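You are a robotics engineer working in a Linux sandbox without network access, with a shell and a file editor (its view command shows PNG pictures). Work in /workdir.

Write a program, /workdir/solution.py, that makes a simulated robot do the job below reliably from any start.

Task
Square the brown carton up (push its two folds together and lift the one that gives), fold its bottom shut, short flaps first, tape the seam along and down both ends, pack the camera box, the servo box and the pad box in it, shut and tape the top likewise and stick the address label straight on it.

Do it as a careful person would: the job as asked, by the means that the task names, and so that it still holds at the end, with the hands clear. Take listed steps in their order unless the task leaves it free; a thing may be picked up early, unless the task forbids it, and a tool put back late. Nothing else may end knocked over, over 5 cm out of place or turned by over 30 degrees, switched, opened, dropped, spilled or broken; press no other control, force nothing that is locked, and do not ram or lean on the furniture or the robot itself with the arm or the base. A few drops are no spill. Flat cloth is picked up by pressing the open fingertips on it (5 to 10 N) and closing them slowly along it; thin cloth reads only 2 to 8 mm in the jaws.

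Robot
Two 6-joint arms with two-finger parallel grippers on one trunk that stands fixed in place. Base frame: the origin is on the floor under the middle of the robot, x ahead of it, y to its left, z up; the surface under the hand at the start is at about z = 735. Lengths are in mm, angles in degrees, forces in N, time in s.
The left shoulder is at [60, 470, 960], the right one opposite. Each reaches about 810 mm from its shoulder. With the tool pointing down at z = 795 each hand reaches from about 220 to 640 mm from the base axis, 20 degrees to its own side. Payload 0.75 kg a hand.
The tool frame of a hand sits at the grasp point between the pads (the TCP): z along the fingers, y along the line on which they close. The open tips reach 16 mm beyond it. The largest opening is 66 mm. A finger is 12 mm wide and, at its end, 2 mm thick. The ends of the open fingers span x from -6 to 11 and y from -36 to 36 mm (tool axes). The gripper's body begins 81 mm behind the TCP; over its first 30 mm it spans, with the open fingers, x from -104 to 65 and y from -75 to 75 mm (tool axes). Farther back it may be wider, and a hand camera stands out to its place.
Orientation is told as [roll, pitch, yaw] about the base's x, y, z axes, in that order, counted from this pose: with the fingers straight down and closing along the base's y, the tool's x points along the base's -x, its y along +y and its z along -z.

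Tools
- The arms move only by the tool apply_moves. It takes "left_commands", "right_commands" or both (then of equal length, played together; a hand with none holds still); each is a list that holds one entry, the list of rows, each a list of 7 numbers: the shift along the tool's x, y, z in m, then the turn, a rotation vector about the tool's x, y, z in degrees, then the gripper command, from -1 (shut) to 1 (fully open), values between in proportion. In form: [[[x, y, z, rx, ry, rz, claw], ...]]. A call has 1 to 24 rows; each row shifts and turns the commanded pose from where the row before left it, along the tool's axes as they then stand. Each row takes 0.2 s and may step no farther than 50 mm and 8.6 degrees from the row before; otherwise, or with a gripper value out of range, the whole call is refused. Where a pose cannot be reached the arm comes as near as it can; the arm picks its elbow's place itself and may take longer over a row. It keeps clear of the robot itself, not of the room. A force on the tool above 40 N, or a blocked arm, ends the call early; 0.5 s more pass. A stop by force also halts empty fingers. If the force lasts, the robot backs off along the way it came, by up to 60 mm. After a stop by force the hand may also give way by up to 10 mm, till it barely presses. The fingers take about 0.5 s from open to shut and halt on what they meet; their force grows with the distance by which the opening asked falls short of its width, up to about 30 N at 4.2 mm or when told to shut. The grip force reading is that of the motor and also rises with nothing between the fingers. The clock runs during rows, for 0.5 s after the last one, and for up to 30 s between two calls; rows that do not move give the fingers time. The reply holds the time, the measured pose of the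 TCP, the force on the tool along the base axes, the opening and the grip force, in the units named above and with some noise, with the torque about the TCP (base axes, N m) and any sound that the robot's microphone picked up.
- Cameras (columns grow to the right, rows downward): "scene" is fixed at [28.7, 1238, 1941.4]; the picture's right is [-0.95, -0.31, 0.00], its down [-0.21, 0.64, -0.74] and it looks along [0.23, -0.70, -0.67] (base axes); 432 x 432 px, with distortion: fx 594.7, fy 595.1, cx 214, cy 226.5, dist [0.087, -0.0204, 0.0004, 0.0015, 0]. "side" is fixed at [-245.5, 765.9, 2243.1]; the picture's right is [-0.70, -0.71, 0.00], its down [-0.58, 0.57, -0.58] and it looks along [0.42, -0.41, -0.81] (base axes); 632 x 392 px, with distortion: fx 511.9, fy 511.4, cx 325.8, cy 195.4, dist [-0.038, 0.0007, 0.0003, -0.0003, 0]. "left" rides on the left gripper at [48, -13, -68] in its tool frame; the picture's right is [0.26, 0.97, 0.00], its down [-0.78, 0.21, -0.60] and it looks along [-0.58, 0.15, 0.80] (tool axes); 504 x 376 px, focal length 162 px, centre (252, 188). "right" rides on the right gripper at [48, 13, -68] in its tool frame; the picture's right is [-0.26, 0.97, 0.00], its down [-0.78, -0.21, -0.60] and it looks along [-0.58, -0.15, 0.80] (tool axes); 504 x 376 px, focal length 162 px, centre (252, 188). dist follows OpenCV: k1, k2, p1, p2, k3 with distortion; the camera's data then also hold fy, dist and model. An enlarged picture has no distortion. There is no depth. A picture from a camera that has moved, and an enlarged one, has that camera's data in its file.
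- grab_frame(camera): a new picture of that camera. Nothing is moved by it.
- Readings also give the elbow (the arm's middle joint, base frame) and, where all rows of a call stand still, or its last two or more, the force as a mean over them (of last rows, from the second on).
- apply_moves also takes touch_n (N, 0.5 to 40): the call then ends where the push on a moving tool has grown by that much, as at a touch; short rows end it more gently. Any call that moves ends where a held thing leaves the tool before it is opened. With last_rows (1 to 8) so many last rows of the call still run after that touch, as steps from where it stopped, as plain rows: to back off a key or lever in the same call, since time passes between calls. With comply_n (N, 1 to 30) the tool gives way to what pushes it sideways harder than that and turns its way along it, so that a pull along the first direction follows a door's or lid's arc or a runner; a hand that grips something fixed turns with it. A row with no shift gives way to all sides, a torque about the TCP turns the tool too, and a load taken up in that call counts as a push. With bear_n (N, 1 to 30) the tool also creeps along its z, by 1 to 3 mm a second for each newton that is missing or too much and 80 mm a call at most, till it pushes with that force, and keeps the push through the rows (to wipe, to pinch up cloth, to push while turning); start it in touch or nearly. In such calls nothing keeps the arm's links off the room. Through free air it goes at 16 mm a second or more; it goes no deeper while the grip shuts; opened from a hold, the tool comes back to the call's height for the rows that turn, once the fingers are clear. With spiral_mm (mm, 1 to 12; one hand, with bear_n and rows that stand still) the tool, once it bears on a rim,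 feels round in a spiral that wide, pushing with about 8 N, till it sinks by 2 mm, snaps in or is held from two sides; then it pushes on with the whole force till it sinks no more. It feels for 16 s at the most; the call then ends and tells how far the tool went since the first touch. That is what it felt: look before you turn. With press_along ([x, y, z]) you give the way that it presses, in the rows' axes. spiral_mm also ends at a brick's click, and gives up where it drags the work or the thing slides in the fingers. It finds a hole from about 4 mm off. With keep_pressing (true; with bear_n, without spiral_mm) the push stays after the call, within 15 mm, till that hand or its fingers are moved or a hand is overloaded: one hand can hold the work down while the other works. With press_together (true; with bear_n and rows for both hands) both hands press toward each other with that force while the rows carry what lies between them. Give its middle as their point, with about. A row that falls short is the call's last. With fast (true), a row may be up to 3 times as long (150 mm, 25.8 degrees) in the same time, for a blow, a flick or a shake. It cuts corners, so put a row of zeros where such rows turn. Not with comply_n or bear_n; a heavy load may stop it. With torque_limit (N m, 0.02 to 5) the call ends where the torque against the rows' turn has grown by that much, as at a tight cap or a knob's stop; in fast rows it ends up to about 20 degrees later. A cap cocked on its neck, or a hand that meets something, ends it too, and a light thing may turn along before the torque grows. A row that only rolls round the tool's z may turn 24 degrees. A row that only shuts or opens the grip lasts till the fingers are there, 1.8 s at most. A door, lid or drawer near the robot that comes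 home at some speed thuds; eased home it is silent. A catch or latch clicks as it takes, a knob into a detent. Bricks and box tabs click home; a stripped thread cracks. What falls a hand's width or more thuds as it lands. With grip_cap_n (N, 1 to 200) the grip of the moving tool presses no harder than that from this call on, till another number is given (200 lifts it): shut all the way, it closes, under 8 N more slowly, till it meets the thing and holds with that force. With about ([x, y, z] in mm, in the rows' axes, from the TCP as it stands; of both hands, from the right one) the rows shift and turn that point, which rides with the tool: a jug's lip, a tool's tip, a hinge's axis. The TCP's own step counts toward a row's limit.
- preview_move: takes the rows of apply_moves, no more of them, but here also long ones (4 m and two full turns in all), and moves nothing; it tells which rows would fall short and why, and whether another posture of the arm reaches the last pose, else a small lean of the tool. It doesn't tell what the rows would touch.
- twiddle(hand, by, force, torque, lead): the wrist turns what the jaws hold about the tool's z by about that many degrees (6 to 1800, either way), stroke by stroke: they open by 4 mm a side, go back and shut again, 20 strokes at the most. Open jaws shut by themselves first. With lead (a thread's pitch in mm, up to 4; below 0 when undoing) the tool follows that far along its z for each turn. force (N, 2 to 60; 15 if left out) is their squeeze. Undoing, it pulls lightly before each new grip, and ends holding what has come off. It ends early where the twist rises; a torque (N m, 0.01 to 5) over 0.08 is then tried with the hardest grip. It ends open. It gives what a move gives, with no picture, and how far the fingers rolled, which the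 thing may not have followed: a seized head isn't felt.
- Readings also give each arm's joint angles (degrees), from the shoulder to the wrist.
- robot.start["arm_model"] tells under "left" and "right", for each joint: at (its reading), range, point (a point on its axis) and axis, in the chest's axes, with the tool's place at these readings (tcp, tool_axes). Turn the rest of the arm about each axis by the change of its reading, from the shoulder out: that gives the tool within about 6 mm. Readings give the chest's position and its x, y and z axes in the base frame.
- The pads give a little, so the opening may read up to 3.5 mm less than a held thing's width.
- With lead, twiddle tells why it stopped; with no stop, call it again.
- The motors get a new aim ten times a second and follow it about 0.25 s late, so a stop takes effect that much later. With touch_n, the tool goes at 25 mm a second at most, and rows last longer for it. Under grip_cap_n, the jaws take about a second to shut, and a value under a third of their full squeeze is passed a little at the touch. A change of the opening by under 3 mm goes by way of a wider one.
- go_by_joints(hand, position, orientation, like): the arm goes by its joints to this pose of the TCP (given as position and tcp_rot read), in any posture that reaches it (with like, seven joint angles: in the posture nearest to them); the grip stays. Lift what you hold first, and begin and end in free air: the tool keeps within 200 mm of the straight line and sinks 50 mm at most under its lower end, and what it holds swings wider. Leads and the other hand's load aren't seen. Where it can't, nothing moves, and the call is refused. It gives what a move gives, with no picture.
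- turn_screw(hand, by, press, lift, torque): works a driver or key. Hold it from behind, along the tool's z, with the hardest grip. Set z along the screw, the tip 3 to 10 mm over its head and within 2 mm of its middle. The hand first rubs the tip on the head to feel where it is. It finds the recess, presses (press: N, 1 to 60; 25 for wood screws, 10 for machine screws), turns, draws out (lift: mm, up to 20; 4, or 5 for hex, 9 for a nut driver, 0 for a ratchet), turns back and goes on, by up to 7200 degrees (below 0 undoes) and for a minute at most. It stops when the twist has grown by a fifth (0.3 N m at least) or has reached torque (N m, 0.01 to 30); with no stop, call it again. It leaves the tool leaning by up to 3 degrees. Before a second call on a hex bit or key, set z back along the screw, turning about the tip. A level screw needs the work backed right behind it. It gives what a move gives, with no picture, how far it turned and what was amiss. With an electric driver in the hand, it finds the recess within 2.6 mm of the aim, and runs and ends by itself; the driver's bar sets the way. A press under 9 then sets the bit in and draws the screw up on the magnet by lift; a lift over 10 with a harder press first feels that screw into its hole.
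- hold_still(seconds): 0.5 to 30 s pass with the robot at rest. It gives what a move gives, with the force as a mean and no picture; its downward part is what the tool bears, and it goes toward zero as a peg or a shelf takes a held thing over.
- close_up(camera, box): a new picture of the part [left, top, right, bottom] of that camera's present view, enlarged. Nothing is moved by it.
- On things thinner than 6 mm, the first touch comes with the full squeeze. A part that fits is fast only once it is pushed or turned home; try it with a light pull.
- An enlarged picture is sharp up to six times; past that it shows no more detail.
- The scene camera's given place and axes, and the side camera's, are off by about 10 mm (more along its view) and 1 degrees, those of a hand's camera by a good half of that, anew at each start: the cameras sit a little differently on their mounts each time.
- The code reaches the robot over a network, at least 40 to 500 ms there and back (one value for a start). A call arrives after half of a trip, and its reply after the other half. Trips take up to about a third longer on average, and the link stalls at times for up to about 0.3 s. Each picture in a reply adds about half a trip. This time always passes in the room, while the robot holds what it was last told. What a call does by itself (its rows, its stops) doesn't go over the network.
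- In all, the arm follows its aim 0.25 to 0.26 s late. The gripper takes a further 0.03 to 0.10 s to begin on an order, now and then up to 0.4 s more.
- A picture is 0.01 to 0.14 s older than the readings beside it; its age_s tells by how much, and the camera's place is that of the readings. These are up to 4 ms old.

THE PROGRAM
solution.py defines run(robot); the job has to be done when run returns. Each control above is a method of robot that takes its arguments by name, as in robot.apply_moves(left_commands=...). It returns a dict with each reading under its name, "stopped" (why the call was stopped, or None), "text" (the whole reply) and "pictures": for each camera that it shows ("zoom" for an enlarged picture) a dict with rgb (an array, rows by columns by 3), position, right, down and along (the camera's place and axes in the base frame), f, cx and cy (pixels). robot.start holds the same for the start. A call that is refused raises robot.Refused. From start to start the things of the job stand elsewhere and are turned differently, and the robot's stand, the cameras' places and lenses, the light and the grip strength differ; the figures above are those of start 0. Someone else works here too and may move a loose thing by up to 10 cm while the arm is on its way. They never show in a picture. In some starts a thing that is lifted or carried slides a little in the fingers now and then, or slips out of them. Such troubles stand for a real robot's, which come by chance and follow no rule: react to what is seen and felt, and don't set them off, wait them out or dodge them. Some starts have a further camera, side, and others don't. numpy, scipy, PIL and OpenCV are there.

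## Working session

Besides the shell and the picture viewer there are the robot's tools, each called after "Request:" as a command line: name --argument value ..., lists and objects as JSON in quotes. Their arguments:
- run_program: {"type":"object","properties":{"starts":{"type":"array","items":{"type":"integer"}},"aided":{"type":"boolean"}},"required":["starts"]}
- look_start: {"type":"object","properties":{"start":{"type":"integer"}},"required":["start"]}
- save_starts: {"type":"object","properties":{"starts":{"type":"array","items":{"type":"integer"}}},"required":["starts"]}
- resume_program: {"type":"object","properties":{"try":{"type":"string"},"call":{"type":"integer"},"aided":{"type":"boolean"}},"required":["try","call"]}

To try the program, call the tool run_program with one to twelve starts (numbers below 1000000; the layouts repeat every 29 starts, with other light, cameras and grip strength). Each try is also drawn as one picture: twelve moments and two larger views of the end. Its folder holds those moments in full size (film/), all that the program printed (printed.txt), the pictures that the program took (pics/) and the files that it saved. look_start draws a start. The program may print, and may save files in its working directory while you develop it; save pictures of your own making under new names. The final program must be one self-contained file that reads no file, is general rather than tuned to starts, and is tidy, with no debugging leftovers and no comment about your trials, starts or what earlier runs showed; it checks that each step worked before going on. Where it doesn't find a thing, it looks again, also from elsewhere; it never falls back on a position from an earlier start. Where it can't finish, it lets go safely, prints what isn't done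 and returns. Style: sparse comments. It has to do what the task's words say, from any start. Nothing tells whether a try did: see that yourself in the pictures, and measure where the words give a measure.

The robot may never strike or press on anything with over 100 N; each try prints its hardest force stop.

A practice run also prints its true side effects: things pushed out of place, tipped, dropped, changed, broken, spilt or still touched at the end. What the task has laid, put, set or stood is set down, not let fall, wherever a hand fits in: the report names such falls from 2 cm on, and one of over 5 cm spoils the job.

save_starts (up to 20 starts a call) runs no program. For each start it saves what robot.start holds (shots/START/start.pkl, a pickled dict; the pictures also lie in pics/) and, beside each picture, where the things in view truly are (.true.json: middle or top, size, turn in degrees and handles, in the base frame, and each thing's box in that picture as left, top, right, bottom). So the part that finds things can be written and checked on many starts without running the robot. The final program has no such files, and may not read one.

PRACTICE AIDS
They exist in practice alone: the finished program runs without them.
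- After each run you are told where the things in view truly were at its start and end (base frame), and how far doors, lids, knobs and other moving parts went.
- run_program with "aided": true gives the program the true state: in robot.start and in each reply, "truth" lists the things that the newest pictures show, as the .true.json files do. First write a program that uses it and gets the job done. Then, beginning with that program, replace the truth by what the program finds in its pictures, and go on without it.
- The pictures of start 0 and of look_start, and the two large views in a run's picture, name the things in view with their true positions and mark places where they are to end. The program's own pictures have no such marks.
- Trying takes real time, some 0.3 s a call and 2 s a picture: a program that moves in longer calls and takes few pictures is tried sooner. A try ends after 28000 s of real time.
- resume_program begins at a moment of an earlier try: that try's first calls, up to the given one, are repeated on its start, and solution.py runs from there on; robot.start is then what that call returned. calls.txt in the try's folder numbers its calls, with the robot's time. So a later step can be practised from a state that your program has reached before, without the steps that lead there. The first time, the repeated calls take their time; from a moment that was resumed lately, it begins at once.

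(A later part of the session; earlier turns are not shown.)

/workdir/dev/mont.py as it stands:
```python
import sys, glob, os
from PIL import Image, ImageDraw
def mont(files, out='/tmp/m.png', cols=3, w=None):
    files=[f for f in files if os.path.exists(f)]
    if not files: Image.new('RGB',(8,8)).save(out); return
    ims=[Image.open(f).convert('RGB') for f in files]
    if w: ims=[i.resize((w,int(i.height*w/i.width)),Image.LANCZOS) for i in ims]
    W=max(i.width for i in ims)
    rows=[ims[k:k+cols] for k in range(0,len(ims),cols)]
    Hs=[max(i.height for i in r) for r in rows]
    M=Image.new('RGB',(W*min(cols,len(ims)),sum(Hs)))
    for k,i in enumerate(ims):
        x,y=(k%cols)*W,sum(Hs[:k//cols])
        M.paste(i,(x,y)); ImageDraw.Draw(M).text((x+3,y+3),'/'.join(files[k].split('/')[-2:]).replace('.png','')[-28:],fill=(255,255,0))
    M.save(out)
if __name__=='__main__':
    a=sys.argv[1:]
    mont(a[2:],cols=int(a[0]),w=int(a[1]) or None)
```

```bash
cd /workdir && W=200 dev/L 103_start1 3 3 a | grep -v "^     fit" | sed -n '14,40p' | cut -c1-175; diff dev/src_bak_1405/d_poses.py dev/src/d_poses.py | head -40
```

```text
  . 174 241s a  l [398 367 778] e[ 2.   1.8 -0.5] r0.5 F[-3  1  0] o0.3 r [392 124 891] e[ 4.9 -1.9  6.8] r0.9 F[-3 -7  4] o0.1   
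  . 176 249s a  l [398 377 756] e[-0.8  0.2  0.3] r0.3 F[ 2  0 -3] o0.3 r [390   4 827] e[ 5.1  1.3 17. ] r1.5 F[2 1 2] o0.1   
  . 177 251s a  l [398 379 806] e[-0.1 -0.1  1.9] r0.4 F[ 0  0 -3] o0.3 r [390 -46 827] e[2.6 1.4 0.9] r0.3 F[ 4  4 -2] o0.1   
  . 178 252s g  l [ 330  320 1040] e[0.5 0.7 0. ] r0.2 F[ 4 -1  1] o0.3   
  . 179 255s a  l [ 330  320 1040] e[0.1 0.7 0.3] r0.4 F[0 0 0] o65.9   
  . 180 257s g  r [ 330 -320 1040] e[-0.1  0.2  0.9] r0.2 F[4 0 1] o0.1   
  . 181 259s a  r [ 330 -320 1040] e[-0.9 -0.5  1.1] r0.5 F[ 3 -1 -1] o66.1   
   lying (391 248 -90.5) 42.3 TRUE [392.0, 243.0, 737.0] -91.0 tilt 0 lW=42
  . 186 263s a  l [ 330  320 1040] e[-0.   0.5  0.5] r0.4 F[0 0 0] o0.2   
  . 187 265s g  l [395 387 801] e[0.8 0.9 1.3] r0.2 F[-4  0  2] o0.2   
  . 188 267s a  r [ 330 -320 1040] e[-1.7 -0.4  1. ] r0.4 F[5 1 0] o40.0   
  . 189 269s g  r [388 -12 875] e[0.3 0.4 0. ] r0.3 F[-2 -4  2] o40.0   
   come_to (391 248 -90.5) [390.6 248.3 -90.5] [0.44, 0.06, 0.68, 0.73]
  . 194 273s a  l [395 387 759] e[ 1.3  0.8 -1.3] r0.2 F[-3  0  2] o0.2 r [388 -12 855] e[-0.4  0.9  1.5] r0.3 F[-1 -2  2] o40.0   
  . 195 279s a  l [395 373 753] e[2.  7.7 0.7] r1.3 F[-3  8  3] o0.2 r [389 113 888] e[ 5.2 -1.5 -1.7] r0.8 F[-3 -9 15] o30.6   
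  . 196 281s a  l [395 374 754] e[ 1.8  6.1 -0.2] r0.9 F[-2  5  1] o0.2 r [390 141 891] e[ 4.1 -0.5 -2. ] r0.7 F[-3 -6 14] o36.9   
  . 197 286s a  l [393 206 917] e[ 1.7 -2.2  1.7] r0.2 F[ 2 -1  2] o0.2   
  . 198 288s a  l [393 206 907] e[-1.7 -0.2 -2.9] r0.5 F[-3  2 14] o0.2   
  . 199 289s a  r [390 141 891] e[ 3.8  0.1 -1.6] r0.6 F[ 1 -3  3] o36.5   
  . 200 291s a  r [390 141 891] e[ 1.2  1.3 -1.9] r0.1 F[2 2 1] o66.2   
  . 201 293s a  r [389  92 941] e[0.2 0.1 1.4] r0.2 F[ 4  6 -1] o66.2   
  . 202 297s a  l [394 305 865] e[-0.9  1.2 -2.9] r0.5 F[ 2 -1  3] o0.2   
  . 204 310s a  l [394 227 917] e[-1.6  0.3  0.6] r0.2 F[-4  2  0] o0.2   
  . 205 311s a  l [394 227 975] e[-1.4 -0.4 -0.1] r0.2 F[ 0  1 -3] o0.2   
  . 206 312s g  l [ 330  320 1040] e[ 0.5 -0.2  0.3] r0.3 F[4 0 1] o0.2   
  . 207 314s a  l [ 330  320 1040] e[-1.   0.4  0.5] r0.2 F[2 0 0] o66.0   
  . 208 317s g  r [ 330 -320 1040] e[0.1 0.5 1.1] r0.2 F[4 1 0] o66.2   
118c118
<     """The fingertips on either side of the tube's upper corner, pressing down along its wall."""
---
>     """The fingertips on either side of the tube's upper corner, parting as it widens, pressing along its wall."""
120,123c120,123
<     off += (CARD - 12 * cos(angle / 2)) / sin(angle / 2)
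<     point = flat.at(LONG / 2, 0, CARD) + SHORT * radial + off * outward
<     back = flat.w * SIDE[hand]
<     return fingertip(hand, point, aim(-outward - slant * back, back), jaw=24)._replace(push=-force * radial)
---
>     rise, half_gap, _ = turn(angle / 2 * EZ) @ vec(-22, -CARD, 0)
>     point = flat.at(LONG / 2, 0, CARD) + SHORT * radial + (rise + off) * outward
>     back, jaw = flat.w * SIDE[hand], 4 * round(-half_gap / 2)
>     return fingertip(hand, point, aim(-outward - slant * back, back), jaw=jaw)._replace(push=-force * radial)
```

```bash
cd /workdir && W=200 dev/L 103_start12 13 16 a | grep -v "^     fit" | cut -c1-190 | awk 'NR<125'
```

```text
## 103_start12/log.txt
===== 13 pack the servo box, call 434, 588s, cpu 20
   locate (374 -18 -37.0) [-48.6   0.2 -44.3   0.4] TRUE (368 -17 -36) z787 bB=90 bT=-47 fB=90 fT=-48 lW=88 rB=90
   find servo box (453 380 120.9) TRUE [438.0, 380.0, 755.0] 122.0 tilt 0
   plan_box servo box (453 380 120.9)
  . 442 591s a  l [ 330  320 1040] e[1.1 0.5 0.9] r0.4 F[ 5 -2 -1] o62.9   
  . 443 592s g  l [394 354 936] e[0.2 0.3 0.8] r0.1 F[-4  1 -1] o62.9   
  . 444 594s g  l [453 380 841] e[-0.1  0.6  0.4] r0.1 F[-4  2  1] o62.9   
   find servo box (447 378 121.0) TRUE [438.0, 380.0, 755.0] 122.0 tilt 0
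  . 448 596s a  l [447 378 801] e[0.2 0.1 0.4] r0.5 F[2 1 2] o62.9   
  . 449 597s a  l [447 378 776] e[-0.2 -0.4  0.1] r0.3 F[1 0 1] o62.9   
  . 450 598s a  l [447 378 776] e[-0.5 -0.4 -1. ] r0.3 F[1 1 8] o43.5   
  . 451 604s a  l [366 -12 953] e[ 0.5  1.  -1.1] r0.5 F[-1  0  1] o0.3  STOP stopped in row 23 (left hand): the held thing left the tool; the commanded pose is now the measured one 
   TROUBLE stopped in row 23 (left hand): the held thing left the tool; the commanded pose is now the measured one ['pack:1930', 'go:2173', 'go:733']
  . 452 605s a  l [367 -11 952] e[-0.3  0.1  0.7] r0.1 F[-1  1 -2] o0.3   
  . 453 607s g  l [ 405  181 1027] e[ 0.7 -0.   1.2] r0.2 F[ 5 -3  2] o0.3   
  . 454 608s g  l [ 330  320 1040] e[0.6 0.3 1.2] r0.2 F[3 0 1] o0.3   
  . 455 610s a  l [ 330  320 1040] e[0.3 0.5 1.2] r0.3 F[3 0 0] o66.0   
  . 456 612s a  r [ 326 -339 1104] e[-1.2  0.1  4.2] r0.9 F[ 1  0 -3] o66.3   
  . 457 613s g  r [ 330 -320 1040] e[-0.1 -0.1  1.7] r0.2 F[0 0 2] o66.3   
   locate (373 -18 -36.8) [-47.9   0.3 -44.5   0.3] TRUE (367 -17 -36) z787 bT=-47 fT=-48 lW=88 rB=90
   locate (373 -18 -36.8) [-48.    0.2 -44.4   0.4] TRUE (367 -17 -36) z787 bT=-47 fT=-48 lW=88
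  . 466 617s g  l [ 400  186 1019] e[-0.8  1.   0.2] r0.3 F[-5  2 -2] o66.0   
  . 467 618s g  l [364 -11 952] e[ 0.2  1.  -1.6] r0.4 F[-5  8 -3] o66.0   
   packed shares servo box {'camera box': 0.098, 'servo box': 0.112, 'pad box': 0.0}
  . 469 620s g  l [ 400  186 1019] e[0.7 0.  1.4] r0.5 F[ 5 -2  1] o66.0   
  . 470 622s g  l [ 330  320 1040] e[ 0.7 -0.4  1. ] r0.3 F[4 0 1] o66.0   
===== 14 pack the pad box, call 470, 622s, cpu 22
   locate (373 -18 -36.8) [-48.1   0.3 -44.4   0.4] TRUE (367 -17 -36) z787 bB=90 bT=-47 fB=90 fT=-48 lW=88 rB=90
   find pad box (313 439 137.7) TRUE [298.0, 437.0, 751.0] -41.0 tilt 0
   plan_box pad box (313 439 137.7)
  . 478 625s a  l [ 330  320 1040] e[0.2 0.1 1. ] r0.5 F[4 0 0] o60.0   
  . 479 627s g  l [319 378 912] e[0.1 0.2 0.5] r0.2 F[2 0 2] o60.0   
  . 480 629s g  l [313 439 833] e[0.2 0.1 1. ] r0.3 F[1 0 3] o60.0   
   find pad box (309 436 137.6) TRUE [298.0, 437.0, 751.0] -41.0 tilt 0
  . 484 630s a  l [309 436 793] e[ 0.8 -0.6  1.1] r0.3 F[0 0 1] o60.0   
  . 485 632s a  l [309 436 768] e[-2.2 -0.2 -0.4] r0.5 F[0 0 2] o60.0   
  . 486 633s a  l [309 436 768] e[-2.3 -0.1 -0.8] r0.5 F[0 1 9] o40.9   
  . 487 639s a  l [381  14 952] e[-1.1  1.1 -2.4] r0.3 F[-5  9 -3] o40.9   
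  . 488 640s a  l [364 -11 949] e[-0.6  1.7 -3.3] r0.5 F[-6  8 -3] o40.9   
  . 489 642s a  l [378   9 838] e[-0.2  1.  -1.1] r0.4 F[ 1 -2  0] o40.9   
   in_hand pad box sag 169.7 [ 3.7  0.  14.8] force 32.8 [[0.85], [0.85], [0.85], [0.83], [0.69], [0.38]]
  . 491 643s a  l [374  34 820] e[-0.1 -0.2  0.3] r0.3 F[ 5 -9 -2] o40.9   
  . 492 645s a  l [374  34 774] e[ 1.1  0.9 -0.8] r0.6 F[ 0 -1  1] o40.9   
  . 493 647s a  l [374  34 774] e[ 1.5  0.9 -1.6] r0.5 F[ 1 -2  2] o47.2   
  . 494 650s a  l [365 -10 948] e[-0.4  1.6  1.1] r0.3 F[ 0  0 -2] o66.0   
   packed shares pad box {'camera box': 0.095, 'servo box': 0.108, 'pad box': 0.063}
  . 496 651s g  l [ 400  189 1011] e[0.7 0.  1.3] r0.3 F[ 6 -3  1] o66.0   
  . 497 653s g  l [ 330  320 1040] e[ 0.6 -0.1  0.8] r0.3 F[5 1 1] o66.0   
===== 15 fold the short top flaps, call 497, 653s, cpu 23
  . 498 655s a  l [ 330  320 1040] e[0.1 0.4 1.1] r0.5 F[3 0 1] o0.0   
  . 499 657s g  l [309 228 965] e[0.6 0.5 0.5] r0.3 F[-2  2 -1] o0.0   
  . 500 658s g  l [242  73 944] e[0.4 0.2 0.4] r0.2 F[-1  4  1] o0.0   
  . 501 660s a  r [ 330 -320 1040] e[-0.5  0.9 -2.8] r0.5 F[-2  0  0] o0.0   
  . 502 663s g  r [ 497 -120  944] e[-0.9 -0.4 -0.8] r0.3 F[-9 -6 -1] o0.0   
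   come_to (373 -18 -36.8) [372.8 -17.9 -36.9] [0.47, 0.47, 0.58, 0.76]
  . 507 666s a  l [271  51 841] e[-0.3  0.7  0.1] r0.5 F[-2  4  0] o0.0 r [ 488 -112  904] e[-0.7  0.2 -2.7] r0.4 F[-2 -2  0] o0.0   
  . 508 667s a  r [469 -97 901] e[ 0.2 -0.2  0.5] r0.4 F[9 6 0] o0.0   
       TRUE (368 -15 -36) z787 bB=90 bT=-47 fB=90 fT=-48 lB=90 lW=88 rB=90
  . 513 669s a  r [451 -84 893] e[ 5.5 -5.3  5.6] r1.1 F[11  4  2] o0.0   
       TRUE (366 -13 -36) z787 bB=90 bT=-47 fT=-48 lB=90 lT=11 lW=88 rB=90
  . 518 671s a  r [436 -72 875] e[10.7 -8.6  9.3] r1.6 F[11  2  4] o0.0   
       TRUE (366 -13 -36) z787 bB=90 bT=-47 fT=-48 lB=90 lT=31 lW=88 rB=90
  . 523 673s a  r [435 -72 850] e[1.1 1.  6.5] r0.7 F[1 0 8] o0.0   
       TRUE (366 -13 -36) z787 bB=90 bT=-47 fB=90 fT=-48 lB=90 lT=82 lW=88 rB=90
   >> left [-117.6   -7.9  -11.2] [[0.01, -0.93, 0.37], [-1.0, -0.0, 0.01], [-0.01, -0.37, -0.93]] [ 68.2  22.5 106.2 -20.9  34.2 137.3] [ 0.1 -0.1  0.3]
   >> right [79.2 -6.4  3. ] [[0.01, -0.98, -0.2], [-1.0, -0.01, 0.01], [-0.01, 0.2, -0.98]] [ 42.5  47.3  55.7  11.8  78.9 -13.6] [1.1 1.  6.5]
  . 528 676s a  l [251  66 909] e[-0.6  0.4 -1.3] r0.4 F[ 0  1 -3] o0.0 r [ 488 -112  919] e[ 0.6 -0.6 -0.5] r0.3 F[-9 -6 -2] o0.0   
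  . 529 678s a  l [251  66 904] e[-1.1  0.6 -1.4] r0.1 F[0 0 2] o0.0 r [469 -97 841] e[ 1.   2.  -0.1] r0.2 F[ 9  6 -1] o0.0   
  . 530 681s a  l [304  26 850] e[ 1.9 -4.1  8.9] r1.4 F[ 2 -4  9] o0.0   
  . 531 683s a  l [251  66 919] e[ 0.6 -1.1  0.7] r0.3 F[ 3 -5  0] o0.0 r [ 488 -112  909] e[ 0.5 -0.3  0.1] r0.1 F[-1  0 -2] o0.0   
  . 532 686s a  l [304  26 850] e[ 4.  -1.7  7.5] r1.1 F[ 1 -3  7] o0.0 r [435 -72 850] e[-3.5  3.4  5.3] r0.8 F[1 1 6] o0.0   
  . 533 688s a  l [287  39 808] e[14.  -8.4 16.5] r3.0 F[10 -7 18] o0.0 r [452 -84 808] e[-8.6 11.   9.6] r1.6 F[-13  -4  11] o0.0   
  . 535 699s a  l [294  34 945] e[0.9 0.7 1.4] r0.2 F[ 0  1 -2] o0.0 r [446 -80 945] e[ 1.5 -1.2  0.4] r0.2 F[-6 -5 -2] o0.0   
  . 536 700s g  l [343 209 985] e[-0.5 -0.5  0.9] r0.2 F[ 5 -2  1] o0.0   
  . 537 702s g  l [ 330  320 1040] e[-0.4 -0.1  0.7] r0.3 F[4 0 0] o0.0   
  . 538 704s a  l [ 330  320 1040] e[-0.8  0.2  0.9] r0.3 F[4 0 0] o66.0   
  . 539 706s g  r [ 330 -320 1040] e[0.3 0.1 0.4] r0.4 F[4 0 1] o0.0   
  . 540 708s a  r [ 330 -320 1040] e[ 0.4 -0.1  0.5] r0.4 F[3 0 0] o66.0   
   locate (376 -17 -38.4) [-48.5  84.6 -44.3  87.2] TRUE (369 -15 -37) z787 bB=90 bT=-47 fB=90 fT=-48 lB=90 lT=84 lW=88 rT=82
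===== 16 fold the long top flaps, call 544, 708s, cpu 24
  . 545 711s a  l [ 330  320 1040] e[-1.7 -0.   0.8] r0.3 F[2 1 1] o0.0   
  . 546 713s g  l [477 125 929] e[-0.2  0.1  0.1] r0.2 F[-4  2  0] o0.0   
  . 547 715s a  r [ 330 -320 1040] e[-0.  -0.2  0.6] r0.4 F[ 2  0 -1] o0.0   
  . 548 716s g  r [ 303 -275  943] e[ 0.3 -0.2  0.7] r0.3 F[0 0 2] o0.0   
  . 549 718s g  r [ 264 -153  931] e[ 0.3 -0.1  0. ] r0.2 F[0 1 3] o0.0   
   come_to (376 -17 -38.4) [375.6 -18.3 -38.6] [0.57, 0.76, 0.81, 0.69]
  . 554 720s a  l [460 103 867] e[ 0.8 -1.2  2.7] r0.5 F[ 5 -1 -2] o0.0 r [ 281 -131  868] e[-1.4 -2.8  0.4] r0.3 F[-1 -3  0] o0.0   
  . 555 725s a  l [387  11 852] e[46.6 34.6 46.3] r5.7 F[3 2 1] o0.0 r [354 -39 851] e[-10.5  -8.8  44.7] r0.7 F[2 2 2] o0.0  STOP stopped in row 21 (right hand): the force on the tool passe
   TROUBLE stopped in row 21 (right hand): the force on the tool passed its limit at 40 N (the readings are from after the stop); the commanded pose is now the measured one ['fold_long_flaps
  . 556 727s a  l [427  64 959] e[-3.7 -1.6 12.1] r1.7 F[ 3 -3 -2] o0.0   
  . 557 728s g  l [ 330  320 1040] e[ 0.3 -0.4  0.6] r0.3 F[4 0 0] o0.0   
  . 558 730s a  l [ 330  320 1040] e[-0.9  0.5  0.4] r0.2 F[4 0 0] o65.8   
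  . 559 732s a  r [332 -54 962] e[-0.1 -0.3 10.5] r0.9 F[ 0  0 -4] o0.0   
  . 560 734s g  r [ 356 -238  971] e[ 0.4 -0.4 -0.2] r0.1 F[5 2 0] o0.0   
  . 561 735s g  r [ 330 -320 1040] e[-0.1  0.2  0. ] r0.2 F[4 0 1] o0.0   
  . 562 737s a  r [ 330 -320 1040] e[-0.9 -0.   0.7] r0.5 F[ 3  0 -1] o66.1   
   locate (404 7 -46.1) [ 4.2 85.2  5.5 85.7] TRUE (398 10 -45) z787 bT=5 fB=90 fT=5 lB=90 lT=84 lW=89 rT=82
  . 567 740s a  l [ 330  320 1040] e[-2.6  0.8  0.1] r0.2 F[ 2  0 -1] o44.0   
  . 568 743s g  l [409  95 963] e[ 0.4 -0.4  0.6] r0.2 F[-3  3  0] o44.0   
   come_to (404 7 -46.1) [403.1   5.1 -46. ] [0.74, 0.84, 0.84, 0.99]
  . 573 746s a  l [414 100 894] e[ 1.3 -0.2  1.3] r0.4 F[ 1 -1  2] o44.0   
  . 574 748s a  l [414 100 894] e[1.3 0.2 0.2] r0.2 F[ 1 -2  3] o2.3   
  . 575 750s a  l [374  66 896] e[ 0.5  2.4 -0.4] r0.6 F[-2  5 -1] o2.3   
  . 576 752s a  l [374  66 896] e[0.2 0.5 0.8] r0.1 F[-2  3  1] o40.5   
  . 577 754s a  l [370  60 963] e[ 0.  1. -0.] r0.5 F[ 1  0 -2] o40.5   
  . 578 755s g  l [ 365   71 1069] e[ 1.3 -1.1  2.5] r0.3 F[-1 -1 -1] o40.5   
  . 579 757s g  l [ 382  295 1023] e[-0.3  0.1  0.7] r0.4 F[ 4 -3  1] o40.5   
  . 580 758s g  l [ 307  320 1094] e[-0.6 -0.4  0.2] r0.2 F[ 5 -1  2] o40.5   
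  . 581 760s g  l [ 330  320 1040] e[0.1 0.3 2. ] r0.5 F[ 0 -1  3] o40.5   
  . 582 761s a  l [ 330  320 1040] e[-0.   0.1  0.5] r0.3 F[0 0 2] o66.0   
   locate (383 -20 -37.0) [ 3.8 84.8  6.5 85.8] TRUE (376 -18 -36) z787 bT=5 fB=90 fT=5 lB=90 lT=83 lW=89 rT=82
  . 587 764s a  l [ 330  320 1040] e[ 0.2  0.2 -0.3] r0.3 F[-1  0  1] o0.0   
  . 588 765s g  l [454  88 990] e[-0.4  0.4  0.7] r0.2 F[-4  3  0] o0.0   
  . 589 767s a  r [ 330 -320 1040] e[-2.7 -0.2  1.8] r0.4 F[ 1  0 -1] o0.0   
  . 590 769s g  r [ 323 -258  979] e[-0.1  0.2  0.6] r0.3 F[-4 -2 -1] o0.0   
  . 591 770s g  r [ 300 -123  990] e[ 0.4 -0.6 -0.2] r0.3 F[-2 -3 -2] o0.0   
   come_to (383 -20 -37.0) [382.6 -21.6 -37.2] [0.74, 0.88, 0.8, 0.58]
  . 596 773s a  l [444  74 908] e[ 0.4 -0.2  0.3] r0.4 F[1 0 1] o0.0 r [ 310 -110  909] e[ 1.  -0.4 -0.6] r0.2 F[-2 -4  0] o0.0   
  . 597 776s a  l [393   7 852] e[54.2 38.5 47.7] r7.0 F[4 0 1] o0.0 r [361 -43 851] e[-10.3  -4.1  47.4] r1.6 F[0 3 3] o0.0  STOP stopped in row 11 (right hand): the force on the tool passe
   TROUBLE stopped in row 11 (right hand): the force on the tool passed its limit at 40 N (the readings are from after the stop); the commanded pose is now the measured one ['fold_long_flaps
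  . 598 777s a  l [440  64 960] e[-4.2 -3.4 13.6] r1.5 F[ 4 -3 -2] o0.0   
  . 599 779s g  l [ 330  320 1040] e[ 0.4 -0.1  0.5] r0.3 F[4 0 0] o0.0   
  . 600 781s a  l [ 330  320 1040] e[-2.6  0.7  0.6] r0.4 F[4 0 1] o65.9   
```

```bash
cd /workdir && for r in runs/103_* runs/093_*; do echo -n "$(basename $r): "; for st in 5 15; do W=300 dev/L $(basename $r) $st $st | grep locate | tail -1 | sed 's/.*\[\(.*\)\] TRUE.*z[0-9]* /\1 | /' | sed -E 's/[bf][BT]=-?[0-9]+ ?//g; s/lW=[0-9]+//' | tr '\n' ';'; done; echo; done; for s in 1 5 13; do W=200 dev/L 103_start$s 15 16 a | grep -E " l .* r \[" | cut -c1-170 | tail -5; echo; done
```

```text
103_start1: -0.2 83.6 -2.2 84.9 | lB=86  rB=86;-47.7  86.1 -45.   83.6 | lB=90 lT=87  rB=90 rT=86;
103_start12: -1.3 86.3 -1.3 88.4 | lB=86  rB=86;-48.5  84.6 -44.3  87.2 | lB=90 lT=84  rT=82;
103_start13: -0.9 86.9  0.6 90.5 | lB=85  rB=86;-48.6  85.5 -46.9  87.8 | lB=90 lT=87  rT=85;
103_start15: 
103_start5: -0.2 85.6 -0.5 86.3 | lB=85  rB=86;-48.6  83.7 -45.2  86.1 | lB=90 lT=87  rT=85;
103_start9: -0.9 83.2 -0.6 86.7 | lB=86  rB=86;
093_start10: -1.1 86.7 -1.5 85.6 | lB=86  rB=86;-48.4  85.7 -45.8  84.2 | lB=90 lT=87  rB=90 rT=85;
093_start12: 
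093_start5: -0.  84.9 -0.6 86.2 | lB=85  rB=86;
093_start6: -0.8 83.   0.3 88.3 | lB=86  rB=86;-48.9  84.9 -46.7  86.5 | lB=90 lT=87  rT=86;
093_start8: -0.9 86.7 -1.4 87.1 | lB=86  rB=86;-49.4  82.4 -46.   87.2 | lB=90 lT=87  rT=85;
093_start9: -0.8 82.6 -1.8 86.3 | lB=86  rB=86;-47.8  14.9 -43.7  86.1 | lB=90 lT=14  rB=90 rT=82;
  . 543 862s a  l [287  50 808] e[11.  -6.8 12.1] r2.6 F[ 9 -6 16] o0.0 r [455 -68 808] e[-6.4 10.6  8.3] r1.5 F[-15  -5   9] o0.2   
  . 545 874s a  l [293  46 945] e[ 0.5 -0.3 -1. ] r0.4 F[ 1  0 -2] o0.0 r [448 -64 945] e[-1.7 -0.4  2. ] r0.1 F[-1  0 -3] o0.2   
  . 564 901s a  l [454 121 868] e[ 0.3 -1.4  4.4] r0.7 F[ 3 -2  0] o0.0 r [ 285 -121  869] e[-1.  -2.5  0.5] r0.2 F[-1 -4  0] o0.2   
  . 565 907s a  l [384  25 852] e[ 2.7 -2.5  6.4] r1.2 F[2 0 6] o0.0 r [354 -26 851] e[1.9 1.2 6.3] r0.8 F[-3 -4  6] o0.2   
  . 567 915s a  l [420  75 930] e[-0.3  0.6 -0.9] r0.3 F[-1  0 -2] o0.0 r [317 -76 930] e[ 1.3 -0.1  0.8] r0.2 F[ 2  4 -1] o0.2   

  . 607 821s a  l [296  33 808] e[12.2 -7.8 14. ] r2.9 F[ 10 -10  16] o0.0 r [460 -90 808] e[-6.8 11.3  8.1] r1.2 F[-13  -4   8] o0.0   
  . 609 832s a  l [302  29 945] e[-2.3 -1.6 -0.5] r0.1 F[ 0  0 -2] o0.0 r [454 -86 945] e[-1.  -1.1  0.3] r0.2 F[-7 -6 -3] o0.0   
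  . 628 856s a  l [463 101 867] e[-1.   0.2  3.3] r0.4 F[ 4 -3 -2] o0.4 r [ 286 -135  868] e[ 3.1 -2.3  1.3] r0.1 F[-1 -3  0] o0.1   
  . 629 862s a  l [391   8 852] e[ 2.5 -1.6  7.4] r1.0 F[1 0 8] o0.4 r [358 -42 851] e[ 2.4 -0.3  3.9] r0.7 F[-3 -5  6] o0.1   
  . 631 869s a  l [428  56 930] e[0.7 0.7 1.3] r0.3 F[ 0  0 -3] o0.4 r [320 -91 930] e[ 0.5 -1.1 -1.3] r0.3 F[ 1  2 -2] o0.1   

  . 549 941s a  l [286  38 808] e[11.7 -7.6 16.4] r3.0 F[10 -8 17] o0.3 r [452 -85 808] e[-7.5 10.9  9.2] r1.2 F[-13  -4  10] o0.1   
  . 551 952s a  l [293  33 945] e[-1.   0.6  2.5] r0.2 F[ 0  0 -2] o0.3 r [446 -80 945] e[-0.5 -0.9  0.9] r0.1 F[-4 -4 -2] o0.1   
  . 570 982s a  l [457 105 867] e[-0.5  0.9  2. ] r0.4 F[ 3 -1 -2] o0.0 r [ 281 -132  868] e[ 1.3 -2.6  0. ] r0.3 F[-2 -2  0] o0.0   
  . 571 988s a  l [385  11 852] e[ 1.5 -0.7  5.7] r0.8 F[1 0 6] o0.0 r [352 -38 851] e[1.8 1.3 6.5] r0.8 F[-4 -4  6] o0.0   
  . 573 996s a  l [422  60 930] e[0.7 0.5 1. ] r0.2 F[ 0  0 -2] o0.0 r [315 -88 930] e[-0.9 -0.6 -1. ] r0.3 F[ 2  3 -2] o0.0   
```

```bash
cd /workdir && grep -l "pack the" runs/*/log.txt | while read f; do echo -n "$(echo $f | cut -d/ -f2): "; awk '/^===== [0-9]/{s=$5} /in_hand (camera|servo|pad)/{printf "%s(%s %s %s %s %s) ", $2,$5,$6,$7,$8,$9} /TROUBLE.*left the tool.*pack/{printf "LEFT[%s row %s] ", s, $5} /TROUBLE.*not between/{printf "MISS[%s] ", s}' $f; echo; done | cut -c1-220; W=200 dev/L 103_start5 13 13 a | grep -v "^     fit" | cut -c1-150 | sed -n '2,50p'
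```

```text
076_start0: 
084_start0: 
084_start3: 
089_start1: camera(-180.0 [-1.5 0. 17.8] force) servo(-168.4 [-4.1 0. 22. ]) pad(169.5 [ 5.2 0. 19.2]) 
089_start10: camera(180.0 [ 0. 0. 18.]) servo(-168.3 [-3. 0. 21.1] force) pad(170.0 [ 3. 0. 16.7]) 
089_start16: camera(180.0 [ 0. 0. 18.]) servo(-170.0 [-3.6 0. 20.7] force) pad(169.6 [ 4.4 0. 14.4]) 
089_start2: camera(-175.9 [-1.5 0. 24. ]) LEFT[servo row 10] MISS[servo] servo(8.6 [-0.5 0. 20.7] force) pad(171.8 [ 2.7 0. 24.3]) 
089_start4: camera(0.0 [ 0. 0. 18.]) servo(-168.3 [-4.4 0. 21. ]) pad(167.0 [ 3.6 0. 23.6]) 
089_start6: camera(179.8 [ 0.3 0. 19.3]) servo(-168.7 [-3. 0. 23.8] force) pad(170.1 [ 2.1 0. 18.2]) 
089_start9: camera(-179.8 [ 0.3 0. 19.2]) servo(-168.9 [-2.5 0. 22.6] force) pad(170.0 [ 2.9 0. 19.2]) 
093_start10: camera(177.9 [ 0.7 0. 24.) servo(-168.3 [-2.2 0. 22.7] force) pad(170.0 [ 5.2 0. 23.5]) 
093_start6: camera(178.1 [-0.8 0. 23.7] force) MISS[servo] servo(-169.1 [-2.8 0. 23.1] force) pad(169.6 [ 3.8 0. 22.1]) 
093_start8: camera(-179.7 [-0.4 0. 21.5] force) servo(-168.5 [-5.7 0. 21.9] force) MISS[pad] MISS[pad] pad(168.7 [-0.2 0. 16. ]) 
093_start9: camera(-179.8 [ 0.8 0. 19.6]) servo(-168.8 [-2.6 0. 23.5] force) pad(170.3 [ 2.3 0. 19.3]) 
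103_start1: camera(180.0 [ 0. 0. 18.]) servo(-168.2 [-5.6 0. 21.1] force) pad(170.1 [ 3.8 0. 18.) 
103_start12: camera(180.0 [ 0. 0. 18.]) LEFT[servo row 23] pad(169.7 [ 3.7 0. 14.8]) 
103_start13: camera(180.0 [ 0. 0. 18.]) servo(-172.1 [-2. 0. 20.3] force) pad(170.0 [ 3. 0. 16.7]) 
103_start5: camera(180.0 [ 0. 0. 18.]) LEFT[servo row 8] servo(8.1 [-6.2 0. 35.3] force) pad(170.0 [ 3. 0. 16.7]) 
===== 13 pack the servo box, call 491, 691s, cpu 22
   locate (380 -25 -36.7) [-49.   -0.1 -45.    1.2] TRUE (384 -29 -37) z787 bB=90 bT=-47 fB=90 fT=-49 lW=89 rB=90
   find servo box (559 248 153.5) TRUE [560.0, 246.0, 755.0] -26.0 tilt 0
   plan_box servo box (559 248 153.5)
  . 499 694s a  l [ 330  320 1040] e[ 0.5  0.2 -0.1] r0.3 F[3 0 0] o63.2   
  . 500 696s g  l [559 248 841] e[ 0.1 -0.2  0.3] r0.2 F[-5  2  0] o63.2   
   find servo box (558 248 153.4) TRUE [560.0, 246.0, 755.0] -26.0 tilt 0
  . 504 698s a  l [558 248 801] e[0.5 0.2 1.3] r0.2 F[ 1 -1  1] o63.2   
  . 505 700s a  l [558 248 776] e[-2.   0.8 -2. ] r0.2 F[ 1 -1  2] o63.2   
  . 506 701s a  l [558 248 776] e[-2.2  0.7 -2.9] r0.3 F[1 0 7] o43.9   
  . 507 704s a  l [413  41 959] e[145.4 206.5 -17.9] r99.9 F[2 0 2] o0.1  STOP stopped in row 8 (left hand): the held thing left the tool; the command
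   TROUBLE stopped in row 8 (left hand): the held thing left the tool; the commanded pose is now the measured one ['pack:1930', 'go:2173', 'go:733']
  . 508 704s a  l [558 247 942] e[ 1.  -2.   1.3] r0.6 F[-6  2 -1] o0.1   
  . 509 706s g  l [ 330  320 1040] e[-0.   0.   0.6] r0.3 F[ 4 -1 -1] o0.1   
  . 510 709s a  l [ 330  320 1040] e[-0.5  0.1  0.4] r0.2 F[0 0 1] o66.1   
  . 511 710s a  r [ 328 -340 1101] e[-0.6  0.4  4.5] r1.0 F[ 0  0 -2] o66.1   
  . 512 712s g  r [ 330 -320 1040] e[-0.4  0.3  1.5] r0.4 F[0 0 2] o66.1   
   locate (381 -26 -36.7) [-49.1   0.3 -45.5   1.2] TRUE (384 -29 -37) z787 bT=-47 fT=-49 lW=89
   locate (380 -25 -36.7) [-49.    0.2 -45.3   1. ] TRUE (384 -29 -37) z787 bT=-47 fT=-49 lW=89
  . 521 716s g  l [ 405  185 1017] e[-0.7  1.   0.1] r0.2 F[-5  3 -2] o66.1   
  . 522 718s g  l [371 -18 952] e[-0.   0.6 -0.7] r0.3 F[-4  8 -2] o66.1   
   packed shares servo box {'camera box': 0.094, 'servo box': 0.0, 'pad box': 0.0}
  . 524 720s g  l [ 405  185 1017] e[0.7 0.3 0.3] r0.2 F[ 5 -3  2] o66.1   
  . 525 722s g  l [ 330  320 1040] e[0.7 0.  0.2] r0.2 F[ 4 -1  1] o66.1   
   find servo box (559 248 154.2) TRUE [560.0, 246.0, 755.0] -26.0 tilt 0
   plan_box servo box (559 248 154.2)
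  . 529 724s a  l [ 330  320 1040] e[ 0.1  0.7 -0. ] r0.4 F[3 0 0] o63.3   
  . 530 726s g  l [559 248 841] e[-0.1  0.2 -0.2] r0.1 F[-5  2  2] o63.3   
   find servo box (557 248 154.0) TRUE [560.0, 246.0, 755.0] -26.0 tilt 0
  . 534 728s a  l [557 248 801] e[ 0.3  0.2 -0.8] r0.4 F[0 0 2] o63.3   
  . 535 730s a  l [557 248 776] e[ 0.3 -0.1 -0.1] r0.4 F[1 0 2] o63.3   
  . 536 731s a  l [557 248 776] e[ 0.1 -0.2 -0.6] r0.4 F[0 1 6] o43.8   
  . 537 737s a  l [413  40 959] e[-1.2 -1.2 -0.3] r0.4 F[-6  5 -2] o43.8   
  . 538 738s a  l [372 -19 953] e[-0.7  1.   0.3] r0.5 F[-6  8 -3] o43.8   
  . 539 740s a  l [358 -36 846] e[-0.2  2.1 -0. ] r0.3 F[ 1 -1  1] o43.8   
   in_hand servo box sag 8.1 [-6.2  0.  35.3] force 22.1 [[0.45], [0.58], [0.25], [0.73], [0.4], [0.25]]
  . 541 742s a  l [335 -36 844] e[-0.9  1.  -0.6] r0.4 F[-5  8 -1] o43.8   
  . 542 744s a  l [335 -36 798] e[-0.5 -1.8 -1.3] r0.2 F[ 1 -3  2] o43.8   
  . 543 746s a  l [335 -36 798] e[-0.5 -1.8 -1.3] r0.2 F[0 3 0] o49.7   
  . 544 748s a  l [372 -16 968] e[ 1.1 -1.9  3.2] r0.5 F[ 0  0 -2] o65.6   
   packed shares servo box {'camera box': 0.089, 'servo box': 0.061, 'pad box': 0.0}
  . 546 752s g  l [ 330  320 1040] e[ 0.5 -0.5  0.3] r0.2 F[4 1 0] o65.6   
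```

```bash
cd /workdir && ls runs/103_start5/v05[3-8]*; W=200 dev/L 103_start5 14 14 a | grep -v "^     fit" | cut -c1-150 | tail -14; ls runs/103_start5/pics | grep left.png | awk -F_ '$1>560 && $1<680' | tr '\n' ' '; python3 dev/mont.py 4 480 runs/103_start5/v0540_inhand.jpg runs/103_start5/v0545_packed.jpg runs/103_start5/v05[56]*_inhand.jpg runs/103_start5/v057*_packed.jpg runs/103_start12/v0468_packed.jpg runs/103_start12/v0495_packed.jpg runs/103_start1/v0*_packed.jpg
```

```text
runs/103_start5/v0533_servo_box.jpg
runs/103_start5/v0540_inhand.jpg
runs/103_start5/v0545_packed.jpg
runs/103_start5/v0550_carton.jpg
runs/103_start5/v0553_pad_box.jpg
runs/103_start5/v0558_pad_box.jpg
runs/103_start5/v0564_inhand.jpg
runs/103_start5/v0569_packed.jpg
runs/103_start5/v0580_come.jpg
   find pad box (550 169 145.7) TRUE [551.0, 167.0, 751.0] 146.0 tilt 0
  . 559 760s a  l [550 169 793] e[-0.2  0.2 -1.9] r0.2 F[ 1 -1  2] o59.7   
  . 560 761s a  l [550 169 768] e[-0.  -0.2 -0.7] r0.2 F[ 1 -1  2] o59.7   
  . 561 762s a  l [550 169 768] e[-0.1 -0.3 -1.2] r0.3 F[0 1 6] o41.5   
  . 562 768s a  l [372 -16 949] e[-0.2 -4.4 -0.7] r0.3 F[-5  8 -2] o41.5   
  . 563 770s a  l [387   3 838] e[-0.4  1.4 -1.2] r0.3 F[-4  7  0] o41.5   
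   in_hand pad box sag 170.0 [ 3.   0.  16.7] force 21.5 [[0.81], [0.8], [0.8], [0.74], [0.76], [0.64]]
  . 565 772s a  l [382  27 822] e[ 0.5  0.5 -1.3] r0.1 F[ 5 -8 -4] o41.5   
  . 566 774s a  l [382  27 776] e[ 3.1 -0.6 11.6] r1.2 F[ 0 -1 16] o41.5   
  . 567 777s a  l [382  27 776] e[ 3.4 -0.7 11.8] r1.3 F[0 0 0] o47.6   
  . 568 780s a  l [372 -16 949] e[-0.2  1.9  0.6] r0.3 F[ 0  1 -4] o66.2   
   packed shares pad box {'camera box': 0.095, 'servo box': 0.051, 'pad box': 0.086}
  . 570 782s g  l [ 406  187 1012] e[0.3 0.2 0.6] r0.3 F[ 5 -4  1] o66.2   
  . 571 783s g  l [ 330  320 1040] e[ 0.7 -0.4  0.3] r0.2 F[ 4 -1  1] o66.2   
564_left.png 568_left.png 574_left.png 577_left.png 582_left.png 592_left.png 597_left.png 599_left.png 603_left.png 608_left.png 616_left.png 622_left.png 630_left.png 637_left.png 642_left.png 647_left.png 652_left.png 669_left.png 678_left.png 
```

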